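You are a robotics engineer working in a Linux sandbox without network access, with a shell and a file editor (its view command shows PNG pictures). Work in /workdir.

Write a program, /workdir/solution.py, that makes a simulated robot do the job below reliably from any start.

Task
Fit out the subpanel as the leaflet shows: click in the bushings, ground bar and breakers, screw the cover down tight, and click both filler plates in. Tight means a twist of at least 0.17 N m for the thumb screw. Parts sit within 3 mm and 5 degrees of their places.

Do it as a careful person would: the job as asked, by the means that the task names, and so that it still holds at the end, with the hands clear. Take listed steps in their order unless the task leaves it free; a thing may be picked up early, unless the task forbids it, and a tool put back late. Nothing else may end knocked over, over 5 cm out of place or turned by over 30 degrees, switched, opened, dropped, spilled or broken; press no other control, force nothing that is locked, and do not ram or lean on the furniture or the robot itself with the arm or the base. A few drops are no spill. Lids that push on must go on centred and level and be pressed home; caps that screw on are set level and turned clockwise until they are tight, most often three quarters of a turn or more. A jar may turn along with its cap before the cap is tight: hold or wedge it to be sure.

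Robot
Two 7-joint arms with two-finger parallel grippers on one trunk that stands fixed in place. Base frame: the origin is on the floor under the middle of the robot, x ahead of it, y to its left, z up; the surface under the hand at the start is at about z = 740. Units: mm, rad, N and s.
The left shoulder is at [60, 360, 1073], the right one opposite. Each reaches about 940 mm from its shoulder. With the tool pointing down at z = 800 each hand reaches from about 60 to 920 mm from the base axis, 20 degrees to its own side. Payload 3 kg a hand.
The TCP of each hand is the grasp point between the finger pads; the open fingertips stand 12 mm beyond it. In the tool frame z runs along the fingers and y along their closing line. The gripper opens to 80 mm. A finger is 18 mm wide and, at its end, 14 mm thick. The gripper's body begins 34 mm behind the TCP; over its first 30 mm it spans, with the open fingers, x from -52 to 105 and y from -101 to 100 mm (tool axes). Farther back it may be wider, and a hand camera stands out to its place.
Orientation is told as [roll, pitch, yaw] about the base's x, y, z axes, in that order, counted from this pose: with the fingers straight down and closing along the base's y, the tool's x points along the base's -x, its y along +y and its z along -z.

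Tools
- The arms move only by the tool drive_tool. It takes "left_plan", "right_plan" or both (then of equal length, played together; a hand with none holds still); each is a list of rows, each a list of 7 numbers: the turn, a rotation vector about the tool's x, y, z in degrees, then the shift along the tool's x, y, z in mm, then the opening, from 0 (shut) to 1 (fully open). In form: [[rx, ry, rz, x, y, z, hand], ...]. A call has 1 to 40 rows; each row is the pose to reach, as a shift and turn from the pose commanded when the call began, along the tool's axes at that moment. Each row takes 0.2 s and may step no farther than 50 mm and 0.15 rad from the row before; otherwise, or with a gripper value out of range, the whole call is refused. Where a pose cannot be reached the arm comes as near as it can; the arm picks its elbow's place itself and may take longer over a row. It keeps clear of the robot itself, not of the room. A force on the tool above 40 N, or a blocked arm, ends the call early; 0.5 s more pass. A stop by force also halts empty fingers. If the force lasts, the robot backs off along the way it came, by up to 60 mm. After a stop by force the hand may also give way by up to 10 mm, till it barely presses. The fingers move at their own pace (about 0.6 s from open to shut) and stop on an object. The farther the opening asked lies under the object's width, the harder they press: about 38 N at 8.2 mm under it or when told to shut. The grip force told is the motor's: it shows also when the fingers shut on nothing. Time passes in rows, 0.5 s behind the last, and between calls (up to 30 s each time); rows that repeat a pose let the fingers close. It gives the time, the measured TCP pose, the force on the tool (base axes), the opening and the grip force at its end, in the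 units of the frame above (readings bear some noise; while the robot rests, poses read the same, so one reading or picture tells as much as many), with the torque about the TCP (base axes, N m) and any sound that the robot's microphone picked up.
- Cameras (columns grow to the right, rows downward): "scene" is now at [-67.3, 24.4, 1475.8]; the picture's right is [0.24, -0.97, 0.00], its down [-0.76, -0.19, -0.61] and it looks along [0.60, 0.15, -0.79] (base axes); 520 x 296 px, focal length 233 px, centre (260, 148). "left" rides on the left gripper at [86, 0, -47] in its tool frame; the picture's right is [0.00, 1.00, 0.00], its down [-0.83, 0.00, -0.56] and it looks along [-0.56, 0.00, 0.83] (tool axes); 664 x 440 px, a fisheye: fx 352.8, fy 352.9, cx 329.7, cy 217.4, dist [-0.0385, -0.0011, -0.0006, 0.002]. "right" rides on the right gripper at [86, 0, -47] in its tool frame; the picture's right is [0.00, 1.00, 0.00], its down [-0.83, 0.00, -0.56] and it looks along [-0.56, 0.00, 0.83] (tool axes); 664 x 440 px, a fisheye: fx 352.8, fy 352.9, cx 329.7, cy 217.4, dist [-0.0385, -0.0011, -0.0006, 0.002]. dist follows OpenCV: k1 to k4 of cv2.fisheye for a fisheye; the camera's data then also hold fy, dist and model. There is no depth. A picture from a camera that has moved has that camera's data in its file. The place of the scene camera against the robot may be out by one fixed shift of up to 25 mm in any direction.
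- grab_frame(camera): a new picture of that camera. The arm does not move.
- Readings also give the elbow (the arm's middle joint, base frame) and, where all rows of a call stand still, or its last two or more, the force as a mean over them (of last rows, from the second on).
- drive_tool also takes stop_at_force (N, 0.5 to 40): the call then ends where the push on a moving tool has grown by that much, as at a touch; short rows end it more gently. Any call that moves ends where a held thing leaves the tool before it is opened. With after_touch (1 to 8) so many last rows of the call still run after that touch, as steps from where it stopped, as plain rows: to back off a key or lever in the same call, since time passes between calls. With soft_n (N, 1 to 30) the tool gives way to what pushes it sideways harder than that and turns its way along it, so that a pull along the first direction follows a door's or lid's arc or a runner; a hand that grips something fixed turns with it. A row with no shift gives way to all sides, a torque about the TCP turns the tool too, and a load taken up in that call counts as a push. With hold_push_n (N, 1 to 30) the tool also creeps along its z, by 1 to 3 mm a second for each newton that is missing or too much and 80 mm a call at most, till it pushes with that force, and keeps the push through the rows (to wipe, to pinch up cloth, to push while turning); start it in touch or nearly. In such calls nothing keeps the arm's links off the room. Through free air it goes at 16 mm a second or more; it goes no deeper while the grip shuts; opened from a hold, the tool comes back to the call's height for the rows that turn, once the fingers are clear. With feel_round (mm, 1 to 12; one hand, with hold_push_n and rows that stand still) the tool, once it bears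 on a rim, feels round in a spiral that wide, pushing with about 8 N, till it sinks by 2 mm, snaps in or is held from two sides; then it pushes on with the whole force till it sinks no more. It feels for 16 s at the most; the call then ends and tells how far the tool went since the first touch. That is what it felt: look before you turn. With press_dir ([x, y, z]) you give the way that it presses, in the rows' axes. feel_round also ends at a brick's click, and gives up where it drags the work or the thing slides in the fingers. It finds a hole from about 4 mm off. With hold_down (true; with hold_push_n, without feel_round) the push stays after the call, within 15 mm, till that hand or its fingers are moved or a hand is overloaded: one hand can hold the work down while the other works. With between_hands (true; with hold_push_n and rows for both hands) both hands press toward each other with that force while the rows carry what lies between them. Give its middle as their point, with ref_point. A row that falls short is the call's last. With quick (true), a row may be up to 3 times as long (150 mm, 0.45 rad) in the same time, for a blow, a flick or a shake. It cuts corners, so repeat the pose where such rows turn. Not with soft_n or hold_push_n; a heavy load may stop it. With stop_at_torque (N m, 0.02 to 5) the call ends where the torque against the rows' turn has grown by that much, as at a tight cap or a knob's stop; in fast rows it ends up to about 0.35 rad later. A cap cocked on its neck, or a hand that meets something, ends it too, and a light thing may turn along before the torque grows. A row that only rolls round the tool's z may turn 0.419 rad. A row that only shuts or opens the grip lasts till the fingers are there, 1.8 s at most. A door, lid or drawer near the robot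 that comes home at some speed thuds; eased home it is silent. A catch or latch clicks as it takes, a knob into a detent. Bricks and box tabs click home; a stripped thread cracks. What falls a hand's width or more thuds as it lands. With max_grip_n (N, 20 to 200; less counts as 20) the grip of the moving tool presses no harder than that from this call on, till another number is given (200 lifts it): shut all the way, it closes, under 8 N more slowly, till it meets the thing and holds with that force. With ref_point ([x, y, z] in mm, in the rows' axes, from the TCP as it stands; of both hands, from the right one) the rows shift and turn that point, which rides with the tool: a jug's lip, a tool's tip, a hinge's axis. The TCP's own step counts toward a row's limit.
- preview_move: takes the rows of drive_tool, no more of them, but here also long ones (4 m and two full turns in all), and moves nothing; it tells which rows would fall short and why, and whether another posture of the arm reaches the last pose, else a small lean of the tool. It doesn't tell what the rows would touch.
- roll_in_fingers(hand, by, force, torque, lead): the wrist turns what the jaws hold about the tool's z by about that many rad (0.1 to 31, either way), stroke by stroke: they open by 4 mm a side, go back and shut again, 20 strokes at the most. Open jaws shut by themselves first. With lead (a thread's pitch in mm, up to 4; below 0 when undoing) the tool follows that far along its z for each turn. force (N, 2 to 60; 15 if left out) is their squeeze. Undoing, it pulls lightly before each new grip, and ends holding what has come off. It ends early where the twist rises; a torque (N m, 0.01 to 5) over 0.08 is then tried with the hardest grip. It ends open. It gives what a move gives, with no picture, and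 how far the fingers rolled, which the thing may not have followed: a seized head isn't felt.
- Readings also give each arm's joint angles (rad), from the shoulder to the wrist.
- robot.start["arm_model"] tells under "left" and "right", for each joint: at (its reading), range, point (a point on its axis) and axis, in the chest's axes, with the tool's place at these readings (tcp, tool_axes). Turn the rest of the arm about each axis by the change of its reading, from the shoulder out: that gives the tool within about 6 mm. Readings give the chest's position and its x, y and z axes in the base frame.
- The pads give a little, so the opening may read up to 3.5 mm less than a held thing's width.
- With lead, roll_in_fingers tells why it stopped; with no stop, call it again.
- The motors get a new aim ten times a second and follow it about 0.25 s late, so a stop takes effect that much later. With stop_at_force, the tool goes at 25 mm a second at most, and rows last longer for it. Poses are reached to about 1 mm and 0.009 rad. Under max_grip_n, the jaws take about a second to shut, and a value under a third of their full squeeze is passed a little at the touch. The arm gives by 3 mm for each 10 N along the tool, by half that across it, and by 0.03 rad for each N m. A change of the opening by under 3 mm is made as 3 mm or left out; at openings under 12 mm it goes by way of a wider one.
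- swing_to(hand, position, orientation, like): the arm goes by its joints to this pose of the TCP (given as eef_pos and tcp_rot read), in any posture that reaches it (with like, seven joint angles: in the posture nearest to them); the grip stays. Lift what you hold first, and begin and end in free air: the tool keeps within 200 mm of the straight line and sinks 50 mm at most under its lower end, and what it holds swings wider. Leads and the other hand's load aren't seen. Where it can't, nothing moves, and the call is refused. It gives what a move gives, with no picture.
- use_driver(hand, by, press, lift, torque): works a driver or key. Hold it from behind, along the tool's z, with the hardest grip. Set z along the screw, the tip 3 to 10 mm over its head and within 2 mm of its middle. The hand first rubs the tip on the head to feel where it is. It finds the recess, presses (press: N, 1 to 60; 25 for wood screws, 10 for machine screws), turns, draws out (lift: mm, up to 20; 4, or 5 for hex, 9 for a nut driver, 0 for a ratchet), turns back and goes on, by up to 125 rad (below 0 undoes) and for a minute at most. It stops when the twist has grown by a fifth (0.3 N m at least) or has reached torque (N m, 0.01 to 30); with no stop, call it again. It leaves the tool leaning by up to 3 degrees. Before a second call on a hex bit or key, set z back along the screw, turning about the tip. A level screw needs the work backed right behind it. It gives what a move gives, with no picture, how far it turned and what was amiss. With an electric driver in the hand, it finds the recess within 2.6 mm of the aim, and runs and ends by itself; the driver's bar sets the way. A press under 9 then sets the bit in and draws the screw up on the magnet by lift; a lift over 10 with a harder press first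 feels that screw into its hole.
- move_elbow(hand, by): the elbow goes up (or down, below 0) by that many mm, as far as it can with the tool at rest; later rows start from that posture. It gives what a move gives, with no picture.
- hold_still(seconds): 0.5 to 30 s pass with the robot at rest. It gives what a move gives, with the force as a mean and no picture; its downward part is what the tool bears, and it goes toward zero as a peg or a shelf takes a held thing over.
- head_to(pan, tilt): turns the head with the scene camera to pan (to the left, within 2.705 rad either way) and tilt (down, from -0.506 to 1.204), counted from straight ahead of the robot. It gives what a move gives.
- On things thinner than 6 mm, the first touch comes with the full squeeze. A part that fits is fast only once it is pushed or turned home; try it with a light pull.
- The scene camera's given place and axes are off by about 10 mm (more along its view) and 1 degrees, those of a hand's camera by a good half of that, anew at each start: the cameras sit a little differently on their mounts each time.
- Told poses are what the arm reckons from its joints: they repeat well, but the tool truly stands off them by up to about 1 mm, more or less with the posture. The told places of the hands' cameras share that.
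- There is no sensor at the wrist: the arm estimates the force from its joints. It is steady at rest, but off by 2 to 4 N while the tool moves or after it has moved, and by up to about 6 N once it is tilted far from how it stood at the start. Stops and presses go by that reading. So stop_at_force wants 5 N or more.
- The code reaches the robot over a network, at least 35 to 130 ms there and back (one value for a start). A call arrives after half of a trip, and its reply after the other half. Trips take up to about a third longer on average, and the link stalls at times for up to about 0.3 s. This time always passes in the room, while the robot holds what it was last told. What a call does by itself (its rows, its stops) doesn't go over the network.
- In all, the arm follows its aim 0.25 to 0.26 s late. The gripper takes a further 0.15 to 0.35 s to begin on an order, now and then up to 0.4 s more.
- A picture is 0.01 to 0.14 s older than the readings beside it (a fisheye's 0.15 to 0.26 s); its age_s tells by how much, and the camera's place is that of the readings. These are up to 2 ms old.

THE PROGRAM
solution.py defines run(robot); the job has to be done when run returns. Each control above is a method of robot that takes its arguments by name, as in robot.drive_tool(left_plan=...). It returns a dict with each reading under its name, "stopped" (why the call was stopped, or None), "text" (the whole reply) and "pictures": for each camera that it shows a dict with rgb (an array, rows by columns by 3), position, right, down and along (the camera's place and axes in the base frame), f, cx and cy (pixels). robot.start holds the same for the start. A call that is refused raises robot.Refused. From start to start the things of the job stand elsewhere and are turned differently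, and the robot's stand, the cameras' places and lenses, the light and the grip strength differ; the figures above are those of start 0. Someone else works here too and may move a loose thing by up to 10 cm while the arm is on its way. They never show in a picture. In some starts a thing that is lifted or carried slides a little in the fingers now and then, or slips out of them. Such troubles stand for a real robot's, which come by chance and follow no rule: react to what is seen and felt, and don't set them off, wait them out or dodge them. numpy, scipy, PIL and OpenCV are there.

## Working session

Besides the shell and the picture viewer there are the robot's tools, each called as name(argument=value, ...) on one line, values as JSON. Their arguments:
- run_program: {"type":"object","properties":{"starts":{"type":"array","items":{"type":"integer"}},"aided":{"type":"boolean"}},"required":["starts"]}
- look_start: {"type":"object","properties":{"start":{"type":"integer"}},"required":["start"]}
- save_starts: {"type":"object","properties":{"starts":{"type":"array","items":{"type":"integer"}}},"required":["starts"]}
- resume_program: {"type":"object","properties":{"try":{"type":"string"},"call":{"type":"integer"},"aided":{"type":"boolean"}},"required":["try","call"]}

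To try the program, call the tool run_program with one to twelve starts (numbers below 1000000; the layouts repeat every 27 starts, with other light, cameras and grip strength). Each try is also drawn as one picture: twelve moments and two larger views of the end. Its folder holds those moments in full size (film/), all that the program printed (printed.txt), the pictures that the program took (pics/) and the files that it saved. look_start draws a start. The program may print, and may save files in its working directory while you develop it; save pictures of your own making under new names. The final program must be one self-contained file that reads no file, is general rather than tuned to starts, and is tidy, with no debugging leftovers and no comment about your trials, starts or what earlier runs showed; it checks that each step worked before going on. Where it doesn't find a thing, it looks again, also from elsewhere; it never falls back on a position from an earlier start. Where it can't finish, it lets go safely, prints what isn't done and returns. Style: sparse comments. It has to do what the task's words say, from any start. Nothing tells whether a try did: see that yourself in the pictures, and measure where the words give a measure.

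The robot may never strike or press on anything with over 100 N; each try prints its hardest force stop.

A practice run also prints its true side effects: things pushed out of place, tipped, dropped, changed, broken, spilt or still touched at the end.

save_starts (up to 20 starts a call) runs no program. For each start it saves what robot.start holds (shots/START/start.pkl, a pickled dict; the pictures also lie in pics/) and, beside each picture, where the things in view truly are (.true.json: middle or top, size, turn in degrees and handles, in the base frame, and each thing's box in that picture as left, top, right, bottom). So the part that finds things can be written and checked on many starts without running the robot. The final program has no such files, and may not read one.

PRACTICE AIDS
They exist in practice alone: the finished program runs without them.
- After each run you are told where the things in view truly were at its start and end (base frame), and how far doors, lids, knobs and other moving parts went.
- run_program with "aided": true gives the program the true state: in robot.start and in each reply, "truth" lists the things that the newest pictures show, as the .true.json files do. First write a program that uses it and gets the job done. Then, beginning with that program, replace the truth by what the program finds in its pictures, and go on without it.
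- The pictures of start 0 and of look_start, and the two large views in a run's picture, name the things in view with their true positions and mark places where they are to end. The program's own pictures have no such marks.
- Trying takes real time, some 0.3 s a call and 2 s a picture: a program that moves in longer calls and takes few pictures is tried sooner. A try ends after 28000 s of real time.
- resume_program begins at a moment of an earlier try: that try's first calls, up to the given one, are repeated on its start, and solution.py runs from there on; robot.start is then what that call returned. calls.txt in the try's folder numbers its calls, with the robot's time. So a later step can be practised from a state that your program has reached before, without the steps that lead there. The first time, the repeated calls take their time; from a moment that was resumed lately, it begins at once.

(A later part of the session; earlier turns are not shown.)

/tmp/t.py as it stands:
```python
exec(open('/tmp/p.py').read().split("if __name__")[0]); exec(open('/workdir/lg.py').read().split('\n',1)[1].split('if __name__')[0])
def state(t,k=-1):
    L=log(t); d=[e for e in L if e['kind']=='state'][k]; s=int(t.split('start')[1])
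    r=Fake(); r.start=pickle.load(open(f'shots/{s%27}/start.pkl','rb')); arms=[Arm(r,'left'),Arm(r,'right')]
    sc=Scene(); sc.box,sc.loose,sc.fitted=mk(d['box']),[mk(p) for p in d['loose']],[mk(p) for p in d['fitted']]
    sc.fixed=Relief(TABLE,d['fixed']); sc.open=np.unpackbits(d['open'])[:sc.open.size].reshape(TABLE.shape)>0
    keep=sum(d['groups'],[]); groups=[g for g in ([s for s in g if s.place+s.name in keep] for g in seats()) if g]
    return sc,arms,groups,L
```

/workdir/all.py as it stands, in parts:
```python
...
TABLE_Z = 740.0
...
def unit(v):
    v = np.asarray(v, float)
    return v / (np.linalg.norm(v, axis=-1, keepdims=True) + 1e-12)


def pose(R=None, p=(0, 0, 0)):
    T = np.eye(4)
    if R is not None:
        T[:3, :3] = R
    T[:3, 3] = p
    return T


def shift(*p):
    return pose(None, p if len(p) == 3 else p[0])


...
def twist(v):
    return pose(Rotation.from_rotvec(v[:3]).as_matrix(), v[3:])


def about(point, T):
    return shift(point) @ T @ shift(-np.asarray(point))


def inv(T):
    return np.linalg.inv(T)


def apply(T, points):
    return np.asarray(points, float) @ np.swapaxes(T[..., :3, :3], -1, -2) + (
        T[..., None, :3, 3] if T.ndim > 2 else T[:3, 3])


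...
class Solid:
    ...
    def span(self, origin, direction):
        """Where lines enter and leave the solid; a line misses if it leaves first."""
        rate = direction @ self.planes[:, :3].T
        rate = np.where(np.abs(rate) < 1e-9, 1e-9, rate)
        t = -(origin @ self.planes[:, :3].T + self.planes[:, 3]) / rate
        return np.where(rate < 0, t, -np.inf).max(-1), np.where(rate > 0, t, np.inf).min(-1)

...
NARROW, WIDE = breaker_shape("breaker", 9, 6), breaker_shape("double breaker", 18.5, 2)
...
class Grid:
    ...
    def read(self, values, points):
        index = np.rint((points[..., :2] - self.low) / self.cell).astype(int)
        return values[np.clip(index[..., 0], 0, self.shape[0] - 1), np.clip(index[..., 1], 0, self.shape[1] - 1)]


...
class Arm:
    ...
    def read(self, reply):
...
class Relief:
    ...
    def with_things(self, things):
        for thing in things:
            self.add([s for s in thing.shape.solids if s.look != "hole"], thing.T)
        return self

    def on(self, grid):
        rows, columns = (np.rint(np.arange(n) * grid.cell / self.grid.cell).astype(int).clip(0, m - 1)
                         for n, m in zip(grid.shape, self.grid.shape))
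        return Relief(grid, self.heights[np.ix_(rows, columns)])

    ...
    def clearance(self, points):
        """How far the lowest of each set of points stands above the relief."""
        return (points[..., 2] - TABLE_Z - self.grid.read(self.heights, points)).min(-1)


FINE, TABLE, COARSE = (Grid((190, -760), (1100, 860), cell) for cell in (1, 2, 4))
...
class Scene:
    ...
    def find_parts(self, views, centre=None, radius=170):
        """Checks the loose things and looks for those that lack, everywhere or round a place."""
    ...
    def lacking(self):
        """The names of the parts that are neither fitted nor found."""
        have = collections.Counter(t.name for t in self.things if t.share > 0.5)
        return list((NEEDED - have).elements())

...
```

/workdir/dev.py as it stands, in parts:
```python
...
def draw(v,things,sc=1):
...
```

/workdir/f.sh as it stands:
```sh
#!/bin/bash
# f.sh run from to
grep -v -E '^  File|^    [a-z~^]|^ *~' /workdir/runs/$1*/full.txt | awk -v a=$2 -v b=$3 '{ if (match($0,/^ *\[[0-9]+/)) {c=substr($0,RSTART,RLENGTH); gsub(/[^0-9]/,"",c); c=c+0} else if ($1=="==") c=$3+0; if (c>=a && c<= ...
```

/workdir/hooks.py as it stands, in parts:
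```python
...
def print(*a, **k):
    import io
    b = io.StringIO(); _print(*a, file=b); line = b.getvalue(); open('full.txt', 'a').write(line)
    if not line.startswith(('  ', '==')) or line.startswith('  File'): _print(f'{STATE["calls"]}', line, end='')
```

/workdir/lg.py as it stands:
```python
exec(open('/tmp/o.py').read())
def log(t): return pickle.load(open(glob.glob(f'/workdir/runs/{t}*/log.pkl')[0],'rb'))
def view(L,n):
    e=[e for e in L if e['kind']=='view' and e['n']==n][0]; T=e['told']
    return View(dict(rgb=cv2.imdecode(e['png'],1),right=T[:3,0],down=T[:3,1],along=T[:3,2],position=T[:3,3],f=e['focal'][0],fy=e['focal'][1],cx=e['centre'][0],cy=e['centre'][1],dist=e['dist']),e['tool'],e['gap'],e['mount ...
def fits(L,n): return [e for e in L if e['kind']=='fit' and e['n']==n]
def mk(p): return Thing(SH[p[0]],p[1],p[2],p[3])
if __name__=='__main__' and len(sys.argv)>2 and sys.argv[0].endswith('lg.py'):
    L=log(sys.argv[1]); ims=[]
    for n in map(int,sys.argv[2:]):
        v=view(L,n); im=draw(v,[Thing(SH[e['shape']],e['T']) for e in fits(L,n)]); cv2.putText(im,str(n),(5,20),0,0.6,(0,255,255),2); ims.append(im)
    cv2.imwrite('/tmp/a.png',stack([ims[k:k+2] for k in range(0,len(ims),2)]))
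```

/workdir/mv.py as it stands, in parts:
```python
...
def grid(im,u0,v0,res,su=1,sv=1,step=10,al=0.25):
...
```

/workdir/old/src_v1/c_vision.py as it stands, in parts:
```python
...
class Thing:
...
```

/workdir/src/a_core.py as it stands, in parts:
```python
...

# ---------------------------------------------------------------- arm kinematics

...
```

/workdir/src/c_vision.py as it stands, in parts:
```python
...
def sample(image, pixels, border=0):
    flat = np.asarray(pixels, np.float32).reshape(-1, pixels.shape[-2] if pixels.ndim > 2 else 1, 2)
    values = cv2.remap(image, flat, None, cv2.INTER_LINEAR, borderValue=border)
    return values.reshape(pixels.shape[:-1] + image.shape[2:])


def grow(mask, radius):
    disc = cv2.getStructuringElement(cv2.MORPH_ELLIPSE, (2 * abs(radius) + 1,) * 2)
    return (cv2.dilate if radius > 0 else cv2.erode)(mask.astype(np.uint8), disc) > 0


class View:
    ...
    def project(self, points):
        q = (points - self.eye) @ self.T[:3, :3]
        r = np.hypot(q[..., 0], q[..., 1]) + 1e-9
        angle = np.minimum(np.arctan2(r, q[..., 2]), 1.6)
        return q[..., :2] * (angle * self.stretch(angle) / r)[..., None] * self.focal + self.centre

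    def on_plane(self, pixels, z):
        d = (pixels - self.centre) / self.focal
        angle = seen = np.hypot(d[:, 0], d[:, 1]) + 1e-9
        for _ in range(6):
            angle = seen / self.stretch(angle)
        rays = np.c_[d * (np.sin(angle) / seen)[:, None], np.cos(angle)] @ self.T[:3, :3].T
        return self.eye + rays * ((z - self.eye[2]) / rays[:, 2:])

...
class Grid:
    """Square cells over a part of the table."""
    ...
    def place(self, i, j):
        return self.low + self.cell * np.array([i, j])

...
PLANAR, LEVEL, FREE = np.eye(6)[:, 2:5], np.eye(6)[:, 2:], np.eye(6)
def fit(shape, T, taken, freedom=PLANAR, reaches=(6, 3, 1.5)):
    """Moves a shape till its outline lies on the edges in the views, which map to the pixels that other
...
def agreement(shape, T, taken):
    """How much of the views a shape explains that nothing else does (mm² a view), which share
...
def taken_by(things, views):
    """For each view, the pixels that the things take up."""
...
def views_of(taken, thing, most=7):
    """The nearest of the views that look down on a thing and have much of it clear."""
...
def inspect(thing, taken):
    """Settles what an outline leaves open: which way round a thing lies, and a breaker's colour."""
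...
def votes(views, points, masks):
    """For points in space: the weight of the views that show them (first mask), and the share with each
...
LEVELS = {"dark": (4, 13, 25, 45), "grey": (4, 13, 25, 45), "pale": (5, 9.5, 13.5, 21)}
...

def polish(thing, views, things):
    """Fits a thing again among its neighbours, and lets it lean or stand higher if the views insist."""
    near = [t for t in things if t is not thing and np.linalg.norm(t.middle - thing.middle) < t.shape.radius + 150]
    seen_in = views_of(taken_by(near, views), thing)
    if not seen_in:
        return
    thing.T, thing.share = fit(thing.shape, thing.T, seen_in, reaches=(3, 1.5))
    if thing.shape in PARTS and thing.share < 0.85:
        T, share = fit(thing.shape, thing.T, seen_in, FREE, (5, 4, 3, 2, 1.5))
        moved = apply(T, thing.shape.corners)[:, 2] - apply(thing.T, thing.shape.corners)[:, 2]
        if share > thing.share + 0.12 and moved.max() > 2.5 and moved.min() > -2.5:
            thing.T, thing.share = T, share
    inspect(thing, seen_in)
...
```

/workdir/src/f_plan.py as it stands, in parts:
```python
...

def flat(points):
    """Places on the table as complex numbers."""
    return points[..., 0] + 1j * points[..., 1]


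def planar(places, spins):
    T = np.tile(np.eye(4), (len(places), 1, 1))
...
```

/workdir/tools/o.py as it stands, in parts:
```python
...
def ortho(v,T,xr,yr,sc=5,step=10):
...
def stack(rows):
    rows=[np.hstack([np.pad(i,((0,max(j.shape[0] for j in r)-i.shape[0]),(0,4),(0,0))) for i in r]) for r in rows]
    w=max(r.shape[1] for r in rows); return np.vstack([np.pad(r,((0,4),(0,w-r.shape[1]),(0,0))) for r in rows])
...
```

View /tmp/a.png

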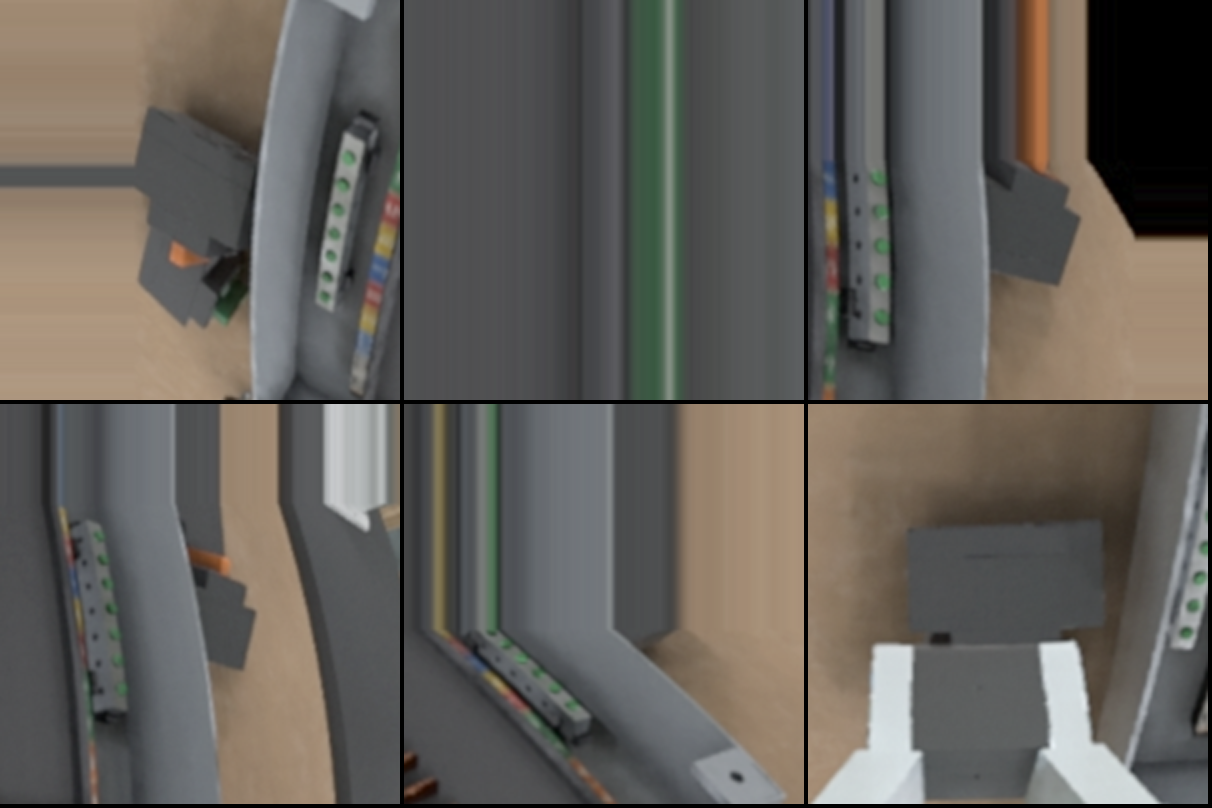

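```bash
cd /workdir && for f in runs/02[0-9]*/; do t=$f/full.txt; [ -f $t ] || t=$f/printed.txt; grep -v -E '^  File|^    [a-z~^]|^ *~' $t | awk -v f=$(basename $f) '/^  pick|^  install|^  put_down|^  pass_over/ {if ($1=="pick") p=$0; else q=$0; if ($1=="pick") q=""} /left the tool/ {print f, "|", substr(p,7,52), "|", substr(q,3,42), "|", $1,$2, substr($0, index($0,"left the tool")+13)}'; done | cut -c1-200; ./f.sh 029_start90 730 900 | cut -c1-140
```

```text
022_start43 |  ground bar left [737. 202. 756.] tilt 14 w 16  | pass_over  right [477.   5. 981.] tilt 47  | [257] drive_tool ; the commanded pose is now the measured one
023_start64 |  cover left [624. 425. 773.] tilt 0 w 14  | install  left [546.  30. 835.] tilt 0 w 14 | [967] drive_tool ; the commanded pose is now the measured one
023_start80 |  bushing left [663. -62. 770.] tilt 0 w 27.4  |  | [143] drive_tool ; the commanded pose is now the measured one
023_start80 |  bushing right [340. 130. 770.] tilt 0 w 27.4  | install  right [661. 100. 774.] tilt 0 w 2 | [228] swing_to ; the commanded pose is now the measured one
023_start80 |  green double breaker left [405.  31. 764.] tilt 15  |  | [457] drive_tool ; the commanded pose is now the measured one
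023_start80 |  green double breaker right [351.  90. 766.] tilt 30 |  | [502] drive_tool ; the commanded pose is now the measured one
023_start80 |  yellow breaker right [339.  68. 794.] tilt 0 w 42  |  | [663] drive_tool ; the commanded pose is now the measured one
023_start80 |  yellow breaker right [339.  68. 794.] tilt 0 w 42  |  | [665] drive_tool ; the commanded pose is now the measured one
023_start80 |  blue breaker right [370. 211. 757.] tilt 22 w 42  | put_down  right [319. 214. 758.] tilt 22 w | [759] drive_tool ; the commanded pose is now the measured one
027_start61 |  red breaker right [341. -18. 794.] tilt 0 w 42  |  | [267] drive_tool ; the commanded pose is now the measured one
027_start61 |  yellow breaker right [341. -18. 794.] tilt 0 w 42  | install  right [590. -69. 821.] tilt 0 w 4 | [647] swing_to ; the commanded pose is now the measured one
027_start61 |  cover left [660. 455. 773.] tilt 0 w 14  |  | [903] drive_tool ; the commanded pose is now the measured one
027_start64 |  green double breaker right [340.  70. 794.] tilt 0  |  | [202] drive_tool ; the commanded pose is now the measured one
027_start64 |  red breaker left [358.  60. 758.] tilt 14 w 42  | put_down  left [334.  64. 795.] tilt 75 w  | [279] swing_to ; the commanded pose is now the measured one
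028_start90 |  bushing right [ 471. -420.  770.] tilt 0 w 27.4  | install  right [661.  10. 774.] tilt 0 w 2 | [173] swing_to  [ 471.3 -420.2  894.3]
028_start90 |  bushing right [ 800. -201.  770.] tilt 0 w 27.4  | install  right [661.  10. 774.] tilt 0 w 2 | [202] swing_to  [ 805.6 -150.2  926.6]
028_start93 |  bushing right [ 682. -264.  770.] tilt 0 w 27.4  | install  right [661. -60. 774.] tilt 0 w 2 | [127] swing_to  [ 736.3 -232.1  906. ]
029_start90 |  yellow breaker left [ 340. -138.  794.] tilt 0 w 42 |  | [738] drive_tool  
029_start90 |  yellow breaker left [ 333. -136.  794.] tilt 0 w 42 | install  left [590. -69. 820.] tilt 0 w 42 | [778] drive_tool  
029_start90 |  yellow breaker left [ 333. -136.  794.] tilt 0 w 42 | put_down  left [ 471. -269.  795.] tilt 0  | [800] swing_to  [ 470.8 -269.1  920.3]
029_start90 |  blue breaker right [377. -13. 757.] tilt 14 w 42  | put_down  right [370. -12. 796.] tilt 74 w | [898] drive_tool  
029_start93 |  bushing right [ 682. -263.  770.] tilt 0 w 27.4  | install  right [662. -60. 775.] tilt 0 w 2 | [108] swing_to  [ 736.4 -230.4  906.7]
029_start93 |  ground bar left [460. 340. 760.] tilt 0 w 10  |  | [436] drive_tool  
029_start93 |  orange double breaker right [310.  10. 794.] tilt 0 | install  right [591. 125. 820.] tilt 0 w 4 | [565] swing_to  [406.8  88.8 973.2]
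   [733|74] pick 0.89 [-0.4 -0.4  0. ] [0. 0. 0.]
      [738] drive_tool stopped in row 5 (left hand): the held thing left the tool 
the yellow breaker slipped out of the left hand
   [757|79] look [] [ 339.9 -139.2  918.1] [0. 0. 0.]
== call 757 t=1318 wall=1086 yellow breaker
  pick yellow breaker left [ 333. -136.  794.] tilt 0 w 42 
   [763|80] pick 0.91 [-1.1 -0.2  0. ] [0. 0. 0.]
  install  left [590. -69. 820.] tilt 0 w 42 slot 9
      [778] drive_tool stopped in row 1 (left hand): the held thing left the tool 
the yellow breaker slipped out of the left hand
  put_down  left [ 530. -208.  794.] tilt 0 w 8.4 
the yellow breaker met something on its way down
  put_down  left [ 510. -228.  794.] tilt 0 w 8.4 
the yellow breaker met something on its way down
  put_down  left [ 491. -248.  795.] tilt 0 w 8.4 
the yellow breaker met something on its way down
  put_down  left [ 471. -269.  795.] tilt 0 w 8.4 
      [800] swing_to heard: thud [ 470.8 -269.1  920.3]
      [800] swing_to stopped (left hand): the held thing left the tool [ 470.8 -269.1  920.3]
the yellow breaker slipped out of the left hand
   [818|85] look [] [ 470.7 -269.1  920.3] [0. 0. 0.]
   [833|90] look [] [590.  -68.3 840.8] [0. 0. 0.]
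== call 833 t=1444 wall=1163 yellow breaker
  pick yellow breaker left [ 413. -218.  756.] tilt 7 w 42 
   [840|91] pick 0.76 [0.  1.1 0.3] [0.1 0.  0. ]
  put_down  left [ 333. -138.  794.] tilt 82 w 42 
   [851|91] down 0.77 [ 0.7 -0.1 -0.4] [ 0.  -0.2  0.1]
== call 854 t=1486 wall=1187 yellow breaker
  pick yellow breaker left [ 338. -139.  794.] tilt 0 w 42 
   [859|92] pick 0.81 [-0.2  0.4  0. ] [-0.  -0.  -0.3]
  install  left [590. -70. 821.] tilt 0 w 42 slot 9
   [875|92] feel 4.0 [0.9 0.4 4. ] [0. 0. 0.]
      [876] drive_tool stopped in row 2 (left hand): it sank and bears again, or is held from two sides 
   [876|92] round 4.6 [-0.5 -2.1  4.6] [0. 0. 0.]
      [877] drive_tool stopped in row 2 (left hand): it sank and bears again, or is held from two sides 
   [877|92] round 4.4 [-0.8  0.7  4.4] [0. 0. 0.]
      [878] drive_tool heard: snap 
   [878|92] press True [49.7  0.3 83.6]
== call 883 t=1546 wall=1226 blue breaker
  pick blue breaker right [377. -13. 757.] tilt 14 w 42 
   [890|93] pick 0.82 [0.  0.2 0.9] [-0.2 -0.   0. ]
  put_down  right [370. -12. 796.] tilt 74 w 42 
      [898] drive_tool heard: thud 
      [898] drive_tool stopped in row 2 (right hand): the held thing left the tool 
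the blue breaker slipped out of the right hand
```

```bash
cd /workdir && ./f.sh 029_start90 1195 1310 | grep -E "^ *\[|^=|^the|^  [a-z]"| cut -c1-140; for s in 83 90 100; do echo "## $s"; grep -v -E '^  File|^    [a-z~^]|^ *~' runs/029_start$s/full.txt | awk '/^  install/ {p=$0; if ($0 ~ /slot/) printf "\n%s %s%s:", $2, $(NF-1), $NF} p ~ /slot/ && /\] (feel|round|press)/ {sub(/^ *\[[0-9|]*\] /,""); sub(/ \[0. 0. 0.\]/,""); printf " %s;", $0} p ~ /slot/ && /heard: pop/ {printf " POP"} /^==/ {p=""}' | cut -c1-260; done
```

```text
   [1200|110] look [] [370.  -20.  750.8] [0. 0. 0.]
== call 1200 t=2648 wall=1948 filler plate
  pick filler plate left [379. -24. 760.] tilt 0 w 24 
   [1207|111] pick 0.81 [-0.8 -0.2  0. ] [ 0.  -0.  -0.1]
  install  left [ 590. -107.  826.] tilt 0 w 24 slot 11
   [1223|111] feel 4.1 [-0.3  0.6  4.1] [0. 0. 0.]
      [1224] drive_tool stopped in row 2 (left hand): it sank and bears again, or is held from two sides 
   [1224|111] round 0.7 [-0.4  0.8  0.7] [0. 0. 0.]
      [1225] drive_tool heard: snap, pop 
   [1225|111] press True [86.3  1.3 85.7]
   [1235|111] touch 0.8 [85.7  0.1 99.8]
   [1236|111] press False [85.5  0.6 99.8]
      [1237] drive_tool stopped in row 14 (left hand): the force on the tool passed its limit at 44 N (the readings are from after the stop)
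   [1237|111] press False [85.   2.8 99.8]
   [1245|111] touch 2.5 [66.7  0.4 93.5]
      [1246] drive_tool heard: snap 
   [1246|111] press True [67.   0.6 93.8]
the blue breaker is not fast in slot 10
   [1267|116] look ['blue breaker'] [590.2 -86.1 799. ] [0. 0. 0.]
   [1272|116] touch 1.0 [ 85.5  -0.1 100. ]
   [1273|116] press False [85.6  0.7 99.9]
      [1274] drive_tool stopped in row 12 (right hand): the force on the tool passed its limit at 42 N (the readings are from after the stop
   [1274|116] press False [ 85.8   1.3 100.2]
the filler plate is not fast in slot 11
   [1292|121] look ['blue breaker', 'filler plate'] [ 590.2 -105.1  816.2] [0. 0. 0.]
   [1298|121] touch 5.8 [47.3  0.7 96.8]
   [1299|121] press False [47.1  1.  96.8]
      [1300] drive_tool stopped in row 13 (right hand): the force on the tool passed its limit at 41 N (the readings are from after the stop
   [1300|121] press False [46.8  3.2 96.8]
the yellow breaker is not fast in slot 9
## 83

right slot1: feel 1.1 [-0.5 -0.1  1.1]; press True [-96.1  -0.3  80.2];
right slot3: feel 1.4 [-0.1 -0.4  1.4]; press True [-58.6  -0.3  80.2];
left slot5: feel 2.8 [ 0.7 -0.3  2.8]; press True [-27.3  -0.2  80.3];
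left slot6: feel 2.7 [1.1 0.2 2.7]; press True [-6.9 -0.  80.1];
left slot7: feel 1.2 [0.4 0.1 1.2]; press True [11.1 -0.  80.2];
right slot8: feel 1.0 [0.3 0.1 1. ]; press True [30.1 -0.2 80.3];
right slot9: feel 1.4 [0.4 0.  1.4]; press True [48.8 -0.3 80.3];
left slot10: feel 1.4 [0.3 0.2 1.4]; press True [67.5 -0.2 80.1];
## 90

left slot1: feel 1.3 [0.6 0.4 1.3]; press True [-95.    0.3  80.9];
left slot3: feel 1.1 [0.9 0.6 1.1]; press True [-56.5   0.3  80.6];
right slot5: feel 1.4 [ 0.7 -0.3  1.4]; press True [-25.3  -0.3  80.9];
right slot6: feel 1.4 [ 0.7 -0.3  1.4]; press True [-6.9 -0.1 81.2];
right slot7: feel 1.5 [ 0.4 -0.1  1.5]; press True [11.4 -0.1 81.2];
right slot8: feel 1.1 [ 0.6 -0.   1.1]; press True [30.4 -0.3 80.9];
left slot9:
left slot9: feel 4.0 [0.9 0.4 4. ]; round 4.6 [-0.5 -2.1  4.6]; round 4.4 [-0.8  0.7  4.4]; press True [49.7  0.3 83.6];
right slot10: feel 1.4 [ 1.  -0.1  1.4]; press True [68.8 -0.1 81.2];
left slot11: feel 4.1 [-0.3  0.6  4.1]; round 0.7 [-0.4  0.8  0.7]; press True [86.3  1.3 85.7]; press False [85.5  0.6 99.8]; press False [85.   2.8 99.8]; press True [67.   0.6 93.8]; press False [85.6  0.7 99.9]; press False [ 85.8   1.3 100.2]; press False
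## 100

left slot1: feel 1.2 [ 0.6 -0.   1.2]; press True [-94.6   0.7  80.2];
left slot3: feel 1.5 [0.4 0.3 1.5]; press True [-57.4   0.5  80.6];
left slot5: feel 1.1 [0.3 0.5 1.1]; press True [-27.    0.4  80.5];
left slot6: feel 1.6 [1.  0.8 1.6]; press True [-7.4  0.4 80.5];
left slot7: feel 1.1 [0.7 0.6 1.1]; press True [11.   0.4 80.5];
right slot8: feel 4.2 [0.3 1.1 4.2]; POP round 1.4 [-1.5  1.4  1.4]; press True [29.8  1.2 80.9]; press False [28.4  1.  93.9]; press False [28.2  2.1 93.8]; press True [ 9.8  0.3 94. ]; press False [-9.2  2.  96. ]; press False [-8.9  3.4 96.1]; press False [
```

```bash
cd /workdir && cat > /tmp/a.py <<'E'
exec(open('/tmp/t.py').read())
L=log('029_start100')
sc,arms,groups,L=state('029_start100',-1)
ims=[]
for n in (55,56,57,58,59,60):
    v=view(L,n); print(n, apply(inv(sc.box.T),v.eye).round())
    ims.append(ortho(v,sc.box.T@shift(0,0,81),(-60,50),(-45,45),4))
cv2.imwrite('/tmp/a.png',stack([ims[:3],ims[3:]]))
E
python /tmp/a.py
```

```text
55 [ 30. 108. 267.]
56 [-70.  39. 268.]
57 [-39. -84. 267.]
58 [ 85. -90. 268.]
59 [131.  29. 267.]
60 [  2. 100. 277.]
```

View /tmp/a.png

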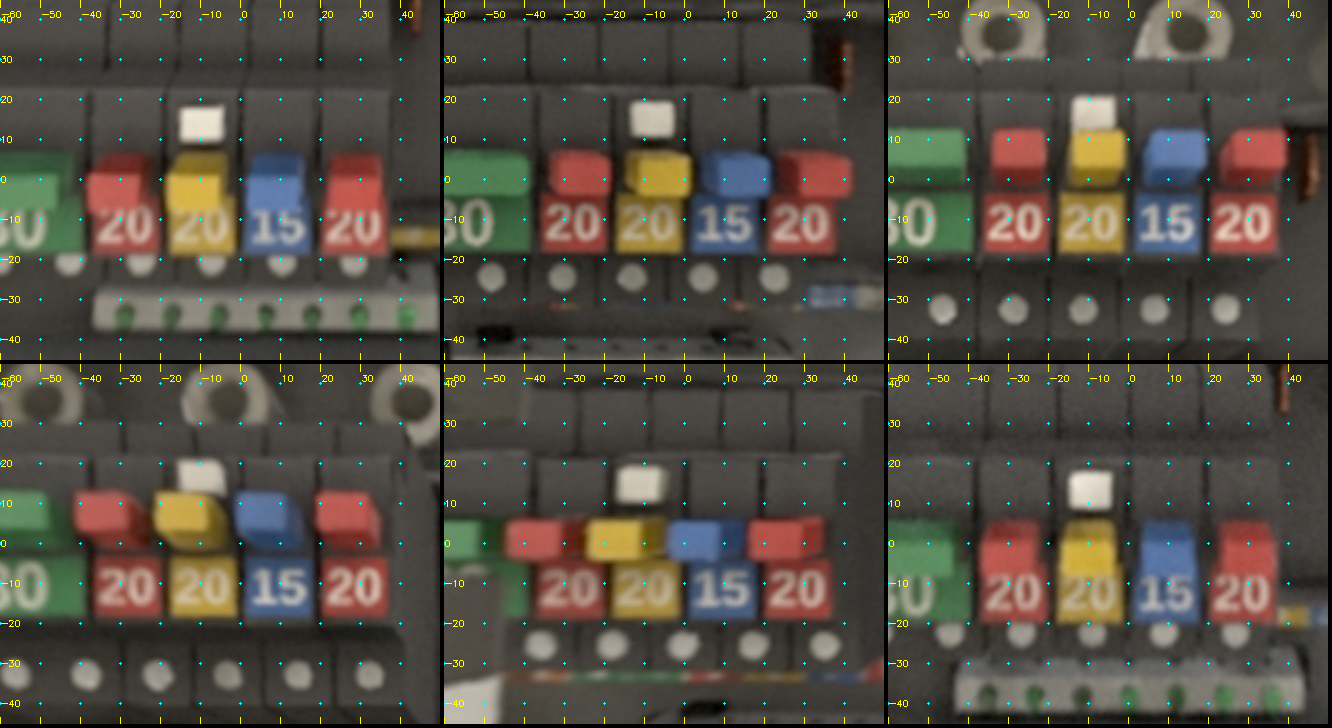

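```bash
cd /workdir && cat > /tmp/a.py <<'E'
exec(open('/tmp/t.py').read())
sc,arms,groups,L=state('029_start100',-1)
ims=[ortho(view(L,57),sc.box.T@shift(0,0,20),(-175,175),(-115,115),2,20), ortho(view(L,55),sc.box.T@shift(0,0,20),(-175,175),(-115,115),2,20)]
sc,arms,groups,L=state('029_start93',-1)
vs=[(np.linalg.norm((e['told'][:3,3]-sc.box.middle)[:2]),e['n']) for e in L if e['kind']=='view' and e['n']>31]
for _,n in sorted(vs)[:1]+sorted(vs)[40:41]:
    v=view(L,n); print(n,apply(inv(sc.box.T),v.eye).round()); ims.append(ortho(v,sc.box.T@shift(0,0,20),(-175,175),(-115,115),2,20))
cv2.imwrite('/tmp/a.png',stack([ims[:2],ims[2:]]))
E
python /tmp/a.py
```

```text
314 [  9. -36. 277.]
132 [-72. -25. 326.]
```

View /tmp/a.png

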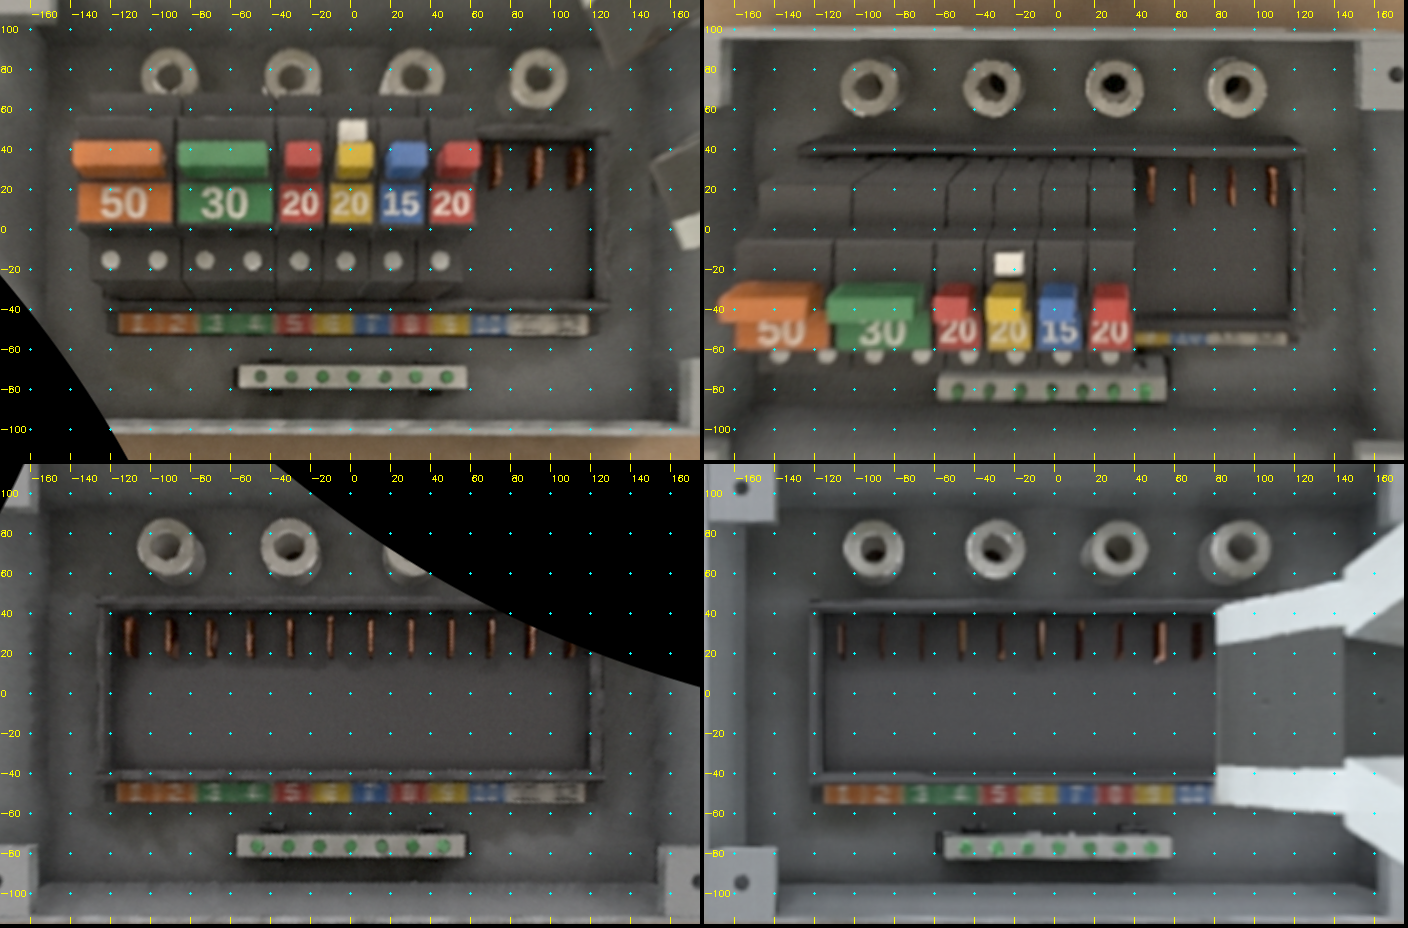

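```bash
cd /workdir && python - <<'E'
p='src/c_vision.py'; s=open(p).read()
s=s.replace('''def polish(thing, views, things):''','''def stray_poses(shape, taken, centre, ground):
    """Poses at any tilt in which a shape, lying on the ground's relief, covers what the views leave unexplained."""
    random, rays = np.random.default_rng(0), []
    for view, other in taken.items():
        pixels = np.argwhere(grow((view.looks[shape.look] | view.looks["toggle"]) & ~other, -1))[:, ::-1]
        points = view.on_plane(pixels, centre[2])
        points = points[np.linalg.norm(points - centre, axis=1) < 1.3 * shape.radius + 10]
        rays += [(view.eye, p) for p in random.permutation(points)[:25]]
    if len(rays) < 40:
        return []
    eyes, targets = np.array(rays).transpose(1, 0, 2)
    skin = shape.skin[random.permutation(len(shape.skin))[:150]]

    def rate(poses):
        poses[:, 2, 3] -= ground.clearance(apply(poses, np.vstack([shape.corners, skin])))
        start, end = apply(inv(poses), eyes), apply(inv(poses), targets)
        missed = np.min([np.subtract(*solid.span(start, unit(end - start))) for solid in shape.solids], axis=0)
        points = apply(poses, skin[:60])
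        spilt = [sample(view.looks["bare"].view(np.uint8), view.project(points)).mean(1) for view in taken]
        return (missed / 12 + 0.3).clip(0, 1).mean(1) + 1.5 * np.mean(spilt, axis=0)

    poses = np.array([shift(centre + random.normal(0, 0.2 * shape.radius, 3)) @ pose(R) @ shift(-shape.middle)
                      for R in Rotation.random(1500, rng=random).as_matrix()])
    for scale, count in zip((1, 0.8, 0.6, 0.4, 0.3, 0.2, 0), (60, 40, 25, 16, 12, 10, 8)):
        best = []
        for T in poses[np.argsort(rate(poses))]:
            if len(best) < count and all(np.abs(apply(T - U, shape.corners)).max() > 0.3 * shape.radius for U in best):
                best.append(T)
        poses = np.array([about(apply(T, shape.middle), twist(step)) @ T for T in best for step in scale * np.vstack(
            [np.zeros(6), random.normal(0, [0.25] * 3 + [0.2 * shape.radius] * 3, (600 // count, 6))])])
    return best


def detect_stray(views, grid, shapes, known, allowed, ground):
    """A thing of one of these shapes that leans or lies on others, or None."""
    taken, merits = taken_by(known, views), {}
    for shape in shapes:
        _, bare, alike = np.mean([votes(views, grid.points(TABLE_Z + z), lambda view: (
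            view.valid, view.looks["table"], view.looks[shape.look] & ~taken[view])) for z in LEVELS[shape.look]], axis=0)
        evidence = ndimage.gaussian_filter((alike - bare).clip(0) * allowed, 0.3 * shape.radius / grid.cell)
        centre = np.r_[grid.place(*np.unravel_index(evidence.argmax(), grid.shape)), TABLE_Z + 0.5 * shape.radius]
        seen_in = views_of(taken, Thing(shape, shift(centre - shape.middle)))
        for T in stray_poses(shape, seen_in, centre, ground) if evidence.max() > 0.08 and len(seen_in) > 2 else ():
            T, share = fit(shape, T, seen_in, FREE, (5, 4, 3, 2, 1.5))
            gain, new, bare = agreement(shape, T, seen_in)
            if DEBUG: print('   ', shape.name, T[2, :3], apply(T, shape.middle), round(share, 2), round(gain), round(new, 2), round(bare, 2))
            if share > 0.35 and new > 0.5 and bare < 0.1 and ground.clearance(apply(T, shape.skin)) > -8:
                merits[Thing(shape, T, share=share)] = gain * share ** 1.5
    thing = max(merits, key=merits.get, default=None)
    if thing:
        inspect(thing, views_of(taken, thing))
    return thing


def polish(thing, views, things):''')
open(p,'w').write(s)
E
cat > /tmp/a.py <<'E'
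exec(open('/tmp/t.py').read())
sc,arms,groups,L=state('029_start93',-1)
DEBUG=0
for n0 in (73,100):
    sc.loose=[t for t in sc.loose if t.name!='orange double breaker']
    vs=[view(L,n) for n in range(n0,n0+5)]; c=np.array([430,30,740.])
    t0=time.time(); sc.find_parts(vs,c); print(sc.lacking(),time.time()-t0,[(t.name,t.middle,t.share) for t in sc.loose if np.linalg.norm(t.middle-c)<200])
    DEBUG=1; grid=Grid(c-170,c+170,3); t0=time.time()
    t=detect_stray(vs,grid,[WIDE],sc.things,TABLE.read(sc.open,grid.points(0)),sc.fixed.on(FINE).with_things(sc.things)); DEBUG=0
    print(time.time()-t0, t and (t.name,t.middle,t.share))
    if t:
        ims=[]
        for v in vs:
            u=v.project(t.middle); im=draw(v,[t]+[k for k in sc.loose if np.linalg.norm(k.middle-c)<150]); ims.append(cv2.resize(cv2.getRectSubPix(im,(180,180),tuple(map(float,u))),None,fx=1.5,fy=1.5))
        globals().setdefault('rows',[]).append(ims)
cv2.imwrite('/tmp/a.png',stack(rows))
E
export OMP_NUM_THREADS=1 OPENBLAS_NUM_THREADS=1; python /tmp/a.py
```

```text
['orange double breaker', 'yellow breaker'] 7.169513940811157 [('green double breaker', array([423.99, -69.71, 758.5 ]), 0.51), ('blue breaker', array([339.82, 190.78, 749.  ]), np.float64(0.8236514522821576))]
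    double breaker [-0.73 -0.06  0.69] [435.58   3.67 777.44] 0.29 3742 0.87 0.01
    double breaker [-0.68  0.24  0.69] [437.99  10.9  784.58] 0.16 2956 0.79 0.04
    double breaker [ 0.74 -0.05  0.67] [435.8    5.89 773.61] 0.17 3742 0.86 0.02
    double breaker [-0.95  0.13  0.29] [436.17  22.71 768.83] 0.11 2517 0.7 0.1
    double breaker [-0.75  0.07  0.65] [433.61  22.   776.78] 0.21 2183 0.65 0.1
    double breaker [0.69 0.07 0.72] [435.81   4.29 779.09] 0.26 3637 0.86 0.01
    double breaker [-0.89  0.2   0.41] [441.3   14.61 774.86] 0.08 2963 0.69 0.02
    double breaker [-0.95 -0.12  0.27] [437.91  19.44 773.43] 0.14 2797 0.7 0.05
1.2813541889190674 None
['orange double breaker', 'yellow breaker'] 2.6707093715667725 [('green double breaker', array([423.99, -69.71, 758.5 ]), 0.51), ('blue breaker', array([339.48, 190.39, 749.  ]), np.float64(0.9914163090128756))]
0.15055418014526367 NoneTraceback (most recent call last):
  File "/tmp/a.py", line 16, in <module>
    cv2.imwrite('/tmp/a.png',stack(rows))
                                   ^^^^
NameError: name 'rows' is not defined
```

```bash
cd /workdir && cat > /tmp/a.py <<'E'
exec(open('/tmp/t.py').read())
sc,arms,groups,L=state('029_start93',-1)
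rows=[]
for n0 in (73,95):
    sc.loose=[t for t in sc.loose if t.name!='orange double breaker']
    vs=[view(L,n) for n in range(n0,n0+5)]; c=np.array([430,30,740.]); DEBUG=0
    sc.find_parts(vs,c); print([(t.name,t.middle,t.share) for t in sc.loose if np.linalg.norm(t.middle-c)<200])
    taken=taken_by(sc.things,vs); g=sc.fixed.on(FINE).with_things(sc.things)
    P=stray_poses(WIDE,taken,np.array([435,3,765.]),g)
    for T in P[:4]:
        T2,sh=fit(WIDE,T,taken,FREE,(5,4,3,2,1.5)); print(T[2,:3],apply(T,WIDE.middle),agreement(WIDE,T,taken)[0].round(),T2[2,:3],apply(T2,WIDE.middle),sh,agreement(WIDE,T2,taken)[0].round())
    t=Thing(WIDE,P[0]); ims=[]
    for v in vs:
        u=v.project(t.middle); im=draw(v,[t]+[k for k in sc.loose if np.linalg.norm(k.middle-c)<150]); ims.append(cv2.resize(cv2.getRectSubPix(im,(190,220),tuple(map(float,u))),None,fx=1.5,fy=1.5))
    rows.append(ims)
cv2.imwrite('/tmp/a.png',stack(rows))
E
export OMP_NUM_THREADS=1 OPENBLAS_NUM_THREADS=1; python /tmp/a.py
```

```text
[('green double breaker', array([423.99, -69.71, 758.5 ]), 0.51), ('blue breaker', array([339.82, 190.78, 749.  ]), np.float64(0.8236514522821576))]
[0.95 0.02 0.31] [440.96  16.61 768.51] 3157.0 [0.95 0.05 0.31] [441.48  11.31 772.25] 0.11525795828759605 3050.0
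[0.95 0.29 0.13] [437.07   7.21 772.75] 3679.0 [0.95 0.25 0.19] [434.95   2.44 773.15] 0.15079365079365079 3697.0
[0.82 0.52 0.23] [438.21  15.42 782.67] 2434.0 [0.82 0.51 0.27] [436.43  16.12 784.37] 0.11777902411665733 2327.0
[0.85 0.14 0.51] [438.67  13.16 777.81] 2727.0 [0.85 0.23 0.47] [436.82  10.68 776.75] 0.10989010989010989 2709.0
[('green double breaker', array([424.3 , -69.82, 758.5 ]), np.float64(0.5695970695970696)), ('blue breaker', array([340.27, 190.61, 749.  ]), np.float64(0.8542274052478134))]
[ 0.75  0.38 -0.55] [440.5    9.44 772.7 ] 3293.0 [ 0.7   0.39 -0.59] [439.43  12.21 774.42] 0.1432597463597933 3267.0
[-0.72 -0.23 -0.65] [442.09   8.96 774.12] 3346.0 [-0.75 -0.28 -0.6 ] [444.09  12.1  772.97] 0.14196342637151108 3588.0
[-0.91  0.03 -0.41] [441.23   8.75 768.19] 3329.0 [-0.91  0.01 -0.42] [441.19  11.97 765.14] 0.09737318840579709 3590.0
[-0.91 -0.34 -0.23] [442.84  11.32 771.5 ] 3234.0 [-0.91 -0.34 -0.26] [441.38  11.86 773.29] 0.1095890410958904 3129.0
```

View /tmp/a.png

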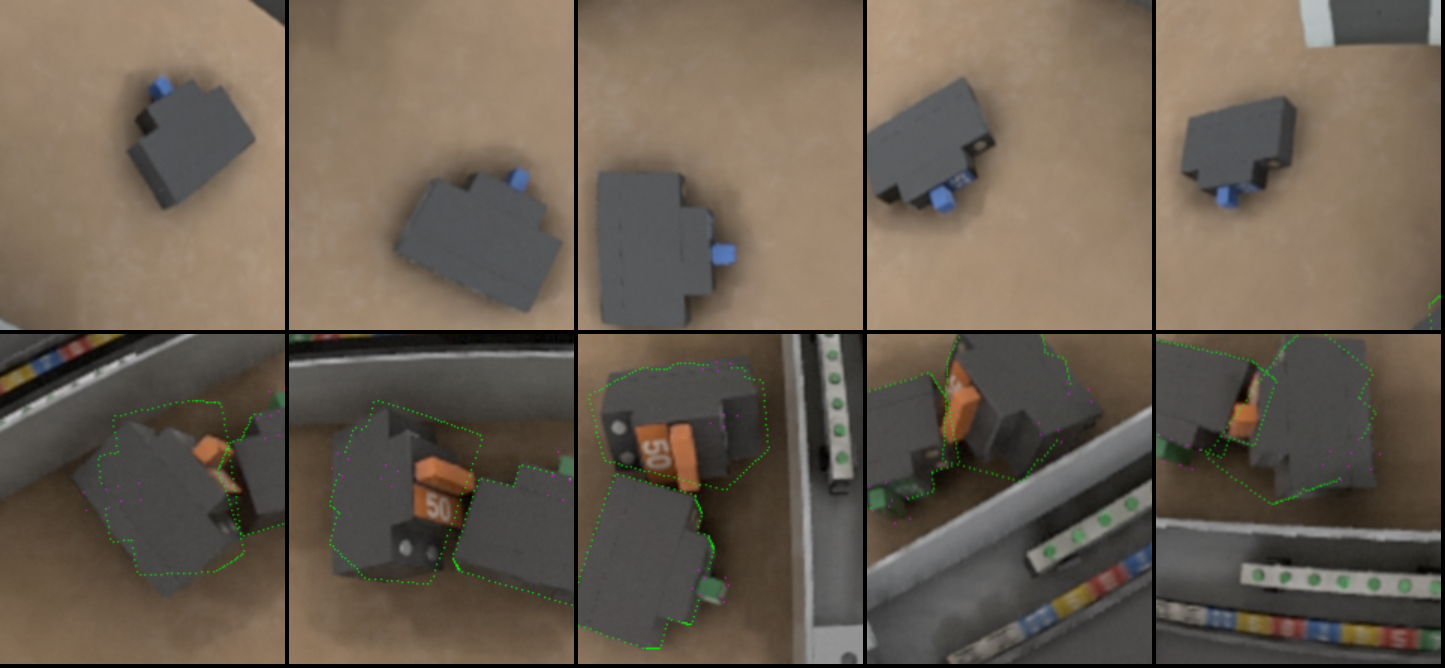

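```bash
cd /workdir && python - <<'E'
p='src/c_vision.py'; s=open(p).read()
a=s.index('def stray_poses'); b=s.index('    poses = np.array([shift(centre + random.normal')
s=s[:a]+'''def stray_poses(shape, taken, centre, ground):
    """Poses at any tilt in which a shape, lying on the ground's relief, fills what the views leave unexplained."""
    random, clues = np.random.default_rng(0), []
    edges = random.permutation(np.vstack([s.edges[:, 0] for s in shape.solids if s.look != "hole"]))[:160]
    toggle = [np.vstack([s.skin(6), shape.badge[0]]) for s in shape.solids if s.look == "toggle"]
    for view, other in taken.items():
        size = np.linalg.norm(view.eye - centre) / view.focal[0]
        rim = grow(grow(view.looks[shape.look] & ~other, -1), 1) & grow(view.looks["table"], 2)
        for mask, points, count in ((rim, edges, 30), *((grow(view.looks["toggle"] & ~other, -1), t, 10) for t in toggle)):
            pixels = np.argwhere(mask)[:, ::-1]
            pixels = pixels[np.linalg.norm(pixels - view.project(centre), axis=1) * size < 1.4 * shape.radius + 10]
            clues += [(view, size, points, random.permutation(pixels)[:count])] * (len(pixels) > 5)
    if len(clues) < 3:
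        return []
    beyond = {view: ndimage.distance_transform_edt(view.looks["bare"]).astype(np.float32) for view in taken}
    limit = 0.3 * shape.radius

    def rate(poses):
        poses[:, 2, 3] -= ground.clearance(apply(poses, np.vstack([shape.corners, edges])))
        cost = 0
        for view, size, points, pixels in clues:
            drawn = view.project(apply(poses, points))
            missed = np.abs(flat(drawn)[:, :, None] - flat(pixels)).min(1)
            cost += (missed * size).clip(0, limit).sum(1) / 30
            if points is edges:
                cost += 4 * (sample(beyond[view], drawn) * size).clip(0, limit).mean(1)
        return cost

'''+s[b:]
open(p,'w').write(s)
p='src/f_plan.py'; s=open(p).read()
f='''def flat(points):
    """Places on the table as complex numbers."""
    return points[..., 0] + 1j * points[..., 1]


'''
s=s.replace(f,''); open(p,'w').write(s)
p='src/a_core.py'; s=open(p).read()
s=s.replace('''# ---------------------------------------------------------------- arm kinematics''',f.replace("Places on the table","Points in a plane")+'# ---------------------------------------------------------------- arm kinematics')
open(p,'w').write(s)
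E
grep -n "def draw" -A12 dev.py | head -30; sed -i 's/u=v.project(t.middle); im=draw(v,\(.*\)); ims.append.*/u=v.project(t.middle); im=draw(v,\1); k=im.shape[0]\/440; ims.append(cv2.resize(cv2.getRectSubPix(im,(int(170*k),int(190*k)),tuple(map(float,u*k))),(255,285)))/; s/t=Thing(WIDE,P\[0\])/t=Thing(WIDE,fit(WIDE,P[0],taken,FREE,(5,4,3,2,1.5))[0])/; s/    P=stray_poses/    t0=time.time(); P=stray_poses/; s/    for T in P\[:4\]:/    print(time.time()-t0)\n    for T in P[:4]:/' /tmp/a.py; export OMP_NUM_THREADS=1 OPENBLAS_NUM_THREADS=1; python /tmp/a.py
```

```text
31:def draw(v,things,sc=1):
32-    im=cv2.resize((255*(v.rgb/255.)**0.7).astype(np.uint8),None,fx=sc,fy=sc,interpolation=cv2.INTER_CUBIC)
33-    for t in things:
34-        if (t.middle-v.eye)@v.T[:3,2]<0: continue
35-        for p in v.project(outline(t.shape,t.T,v.eye)[0]): cv2.circle(im,tuple(((p+.5)*sc).astype(int)),0 if sc<2 else 1,(0,255,0),-1)
36-        for s in t.shape.solids:
37-            if s.look!=t.shape.look and s.look!='hole':
38-                for p in v.project(apply(t.T,s.corners)): cv2.circle(im,tuple(((p+.5)*sc).astype(int)),0 if sc<2 else 1,(255,0,255),-1)
39-    return np.ascontiguousarray(im[::-1,::-1,::-1])
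[('green double breaker', array([423.99, -69.71, 758.5 ]), 0.51), ('blue breaker', array([339.82, 190.78, 749.  ]), np.float64(0.8236514522821576))]
2.1600589752197266
[ 0.96  0.22 -0.14] [437.58   6.41 767.47] 3988.0 [ 0.97  0.22 -0.07] [435.17   4.53 766.  ] 0.17465069860279442 4039.0
[-0.96 -0.22 -0.16] [437.34   5.48 767.33] 4037.0 [-0.98 -0.21 -0.06] [435.15   4.35 766.26] 0.16470009832841692 4023.0
[-0.5  -0.03  0.87] [435.81   9.65 778.99] 3443.0 [-0.59 -0.1   0.8 ] [436.42   6.22 782.52] 0.24722222222222226 3416.0
[ 0.99 -0.04 -0.12] [438.39   4.8  761.64] 3999.0 [ 1.    0.03 -0.07] [434.56   5.39 762.42] 0.17378351539225423 3956.0
[('green double breaker', array([424.3 , -69.82, 758.5 ]), np.float64(0.5695970695970696)), ('blue breaker', array([340.27, 190.61, 749.  ]), np.float64(0.8542274052478134))]
2.169466018676758
[0.58 0.06 0.81] [436.31  -8.75 779.78] 3238.0 [0.57 0.07 0.82] [433.31  -7.34 778.73] 0.10571840461316674 3121.0
[-0.72 -0.13  0.68] [439.33  -7.44 780.9 ] 3336.0 [-0.77 -0.06  0.64] [436.39   3.11 776.19] 0.3681546249424758 4174.0
[0.76 0.04 0.65] [439.45  -4.32 777.38] 3774.0 [0.84 0.   0.54] [435.51   2.07 773.15] 0.49135577797998176 4422.0
[0.54 0.07 0.84] [440.17  -6.8  781.75] 3062.0 [ 0.5  -0.03  0.87] [438.95  -5.82 781.33] 0.0792838874680307 2819.0
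```

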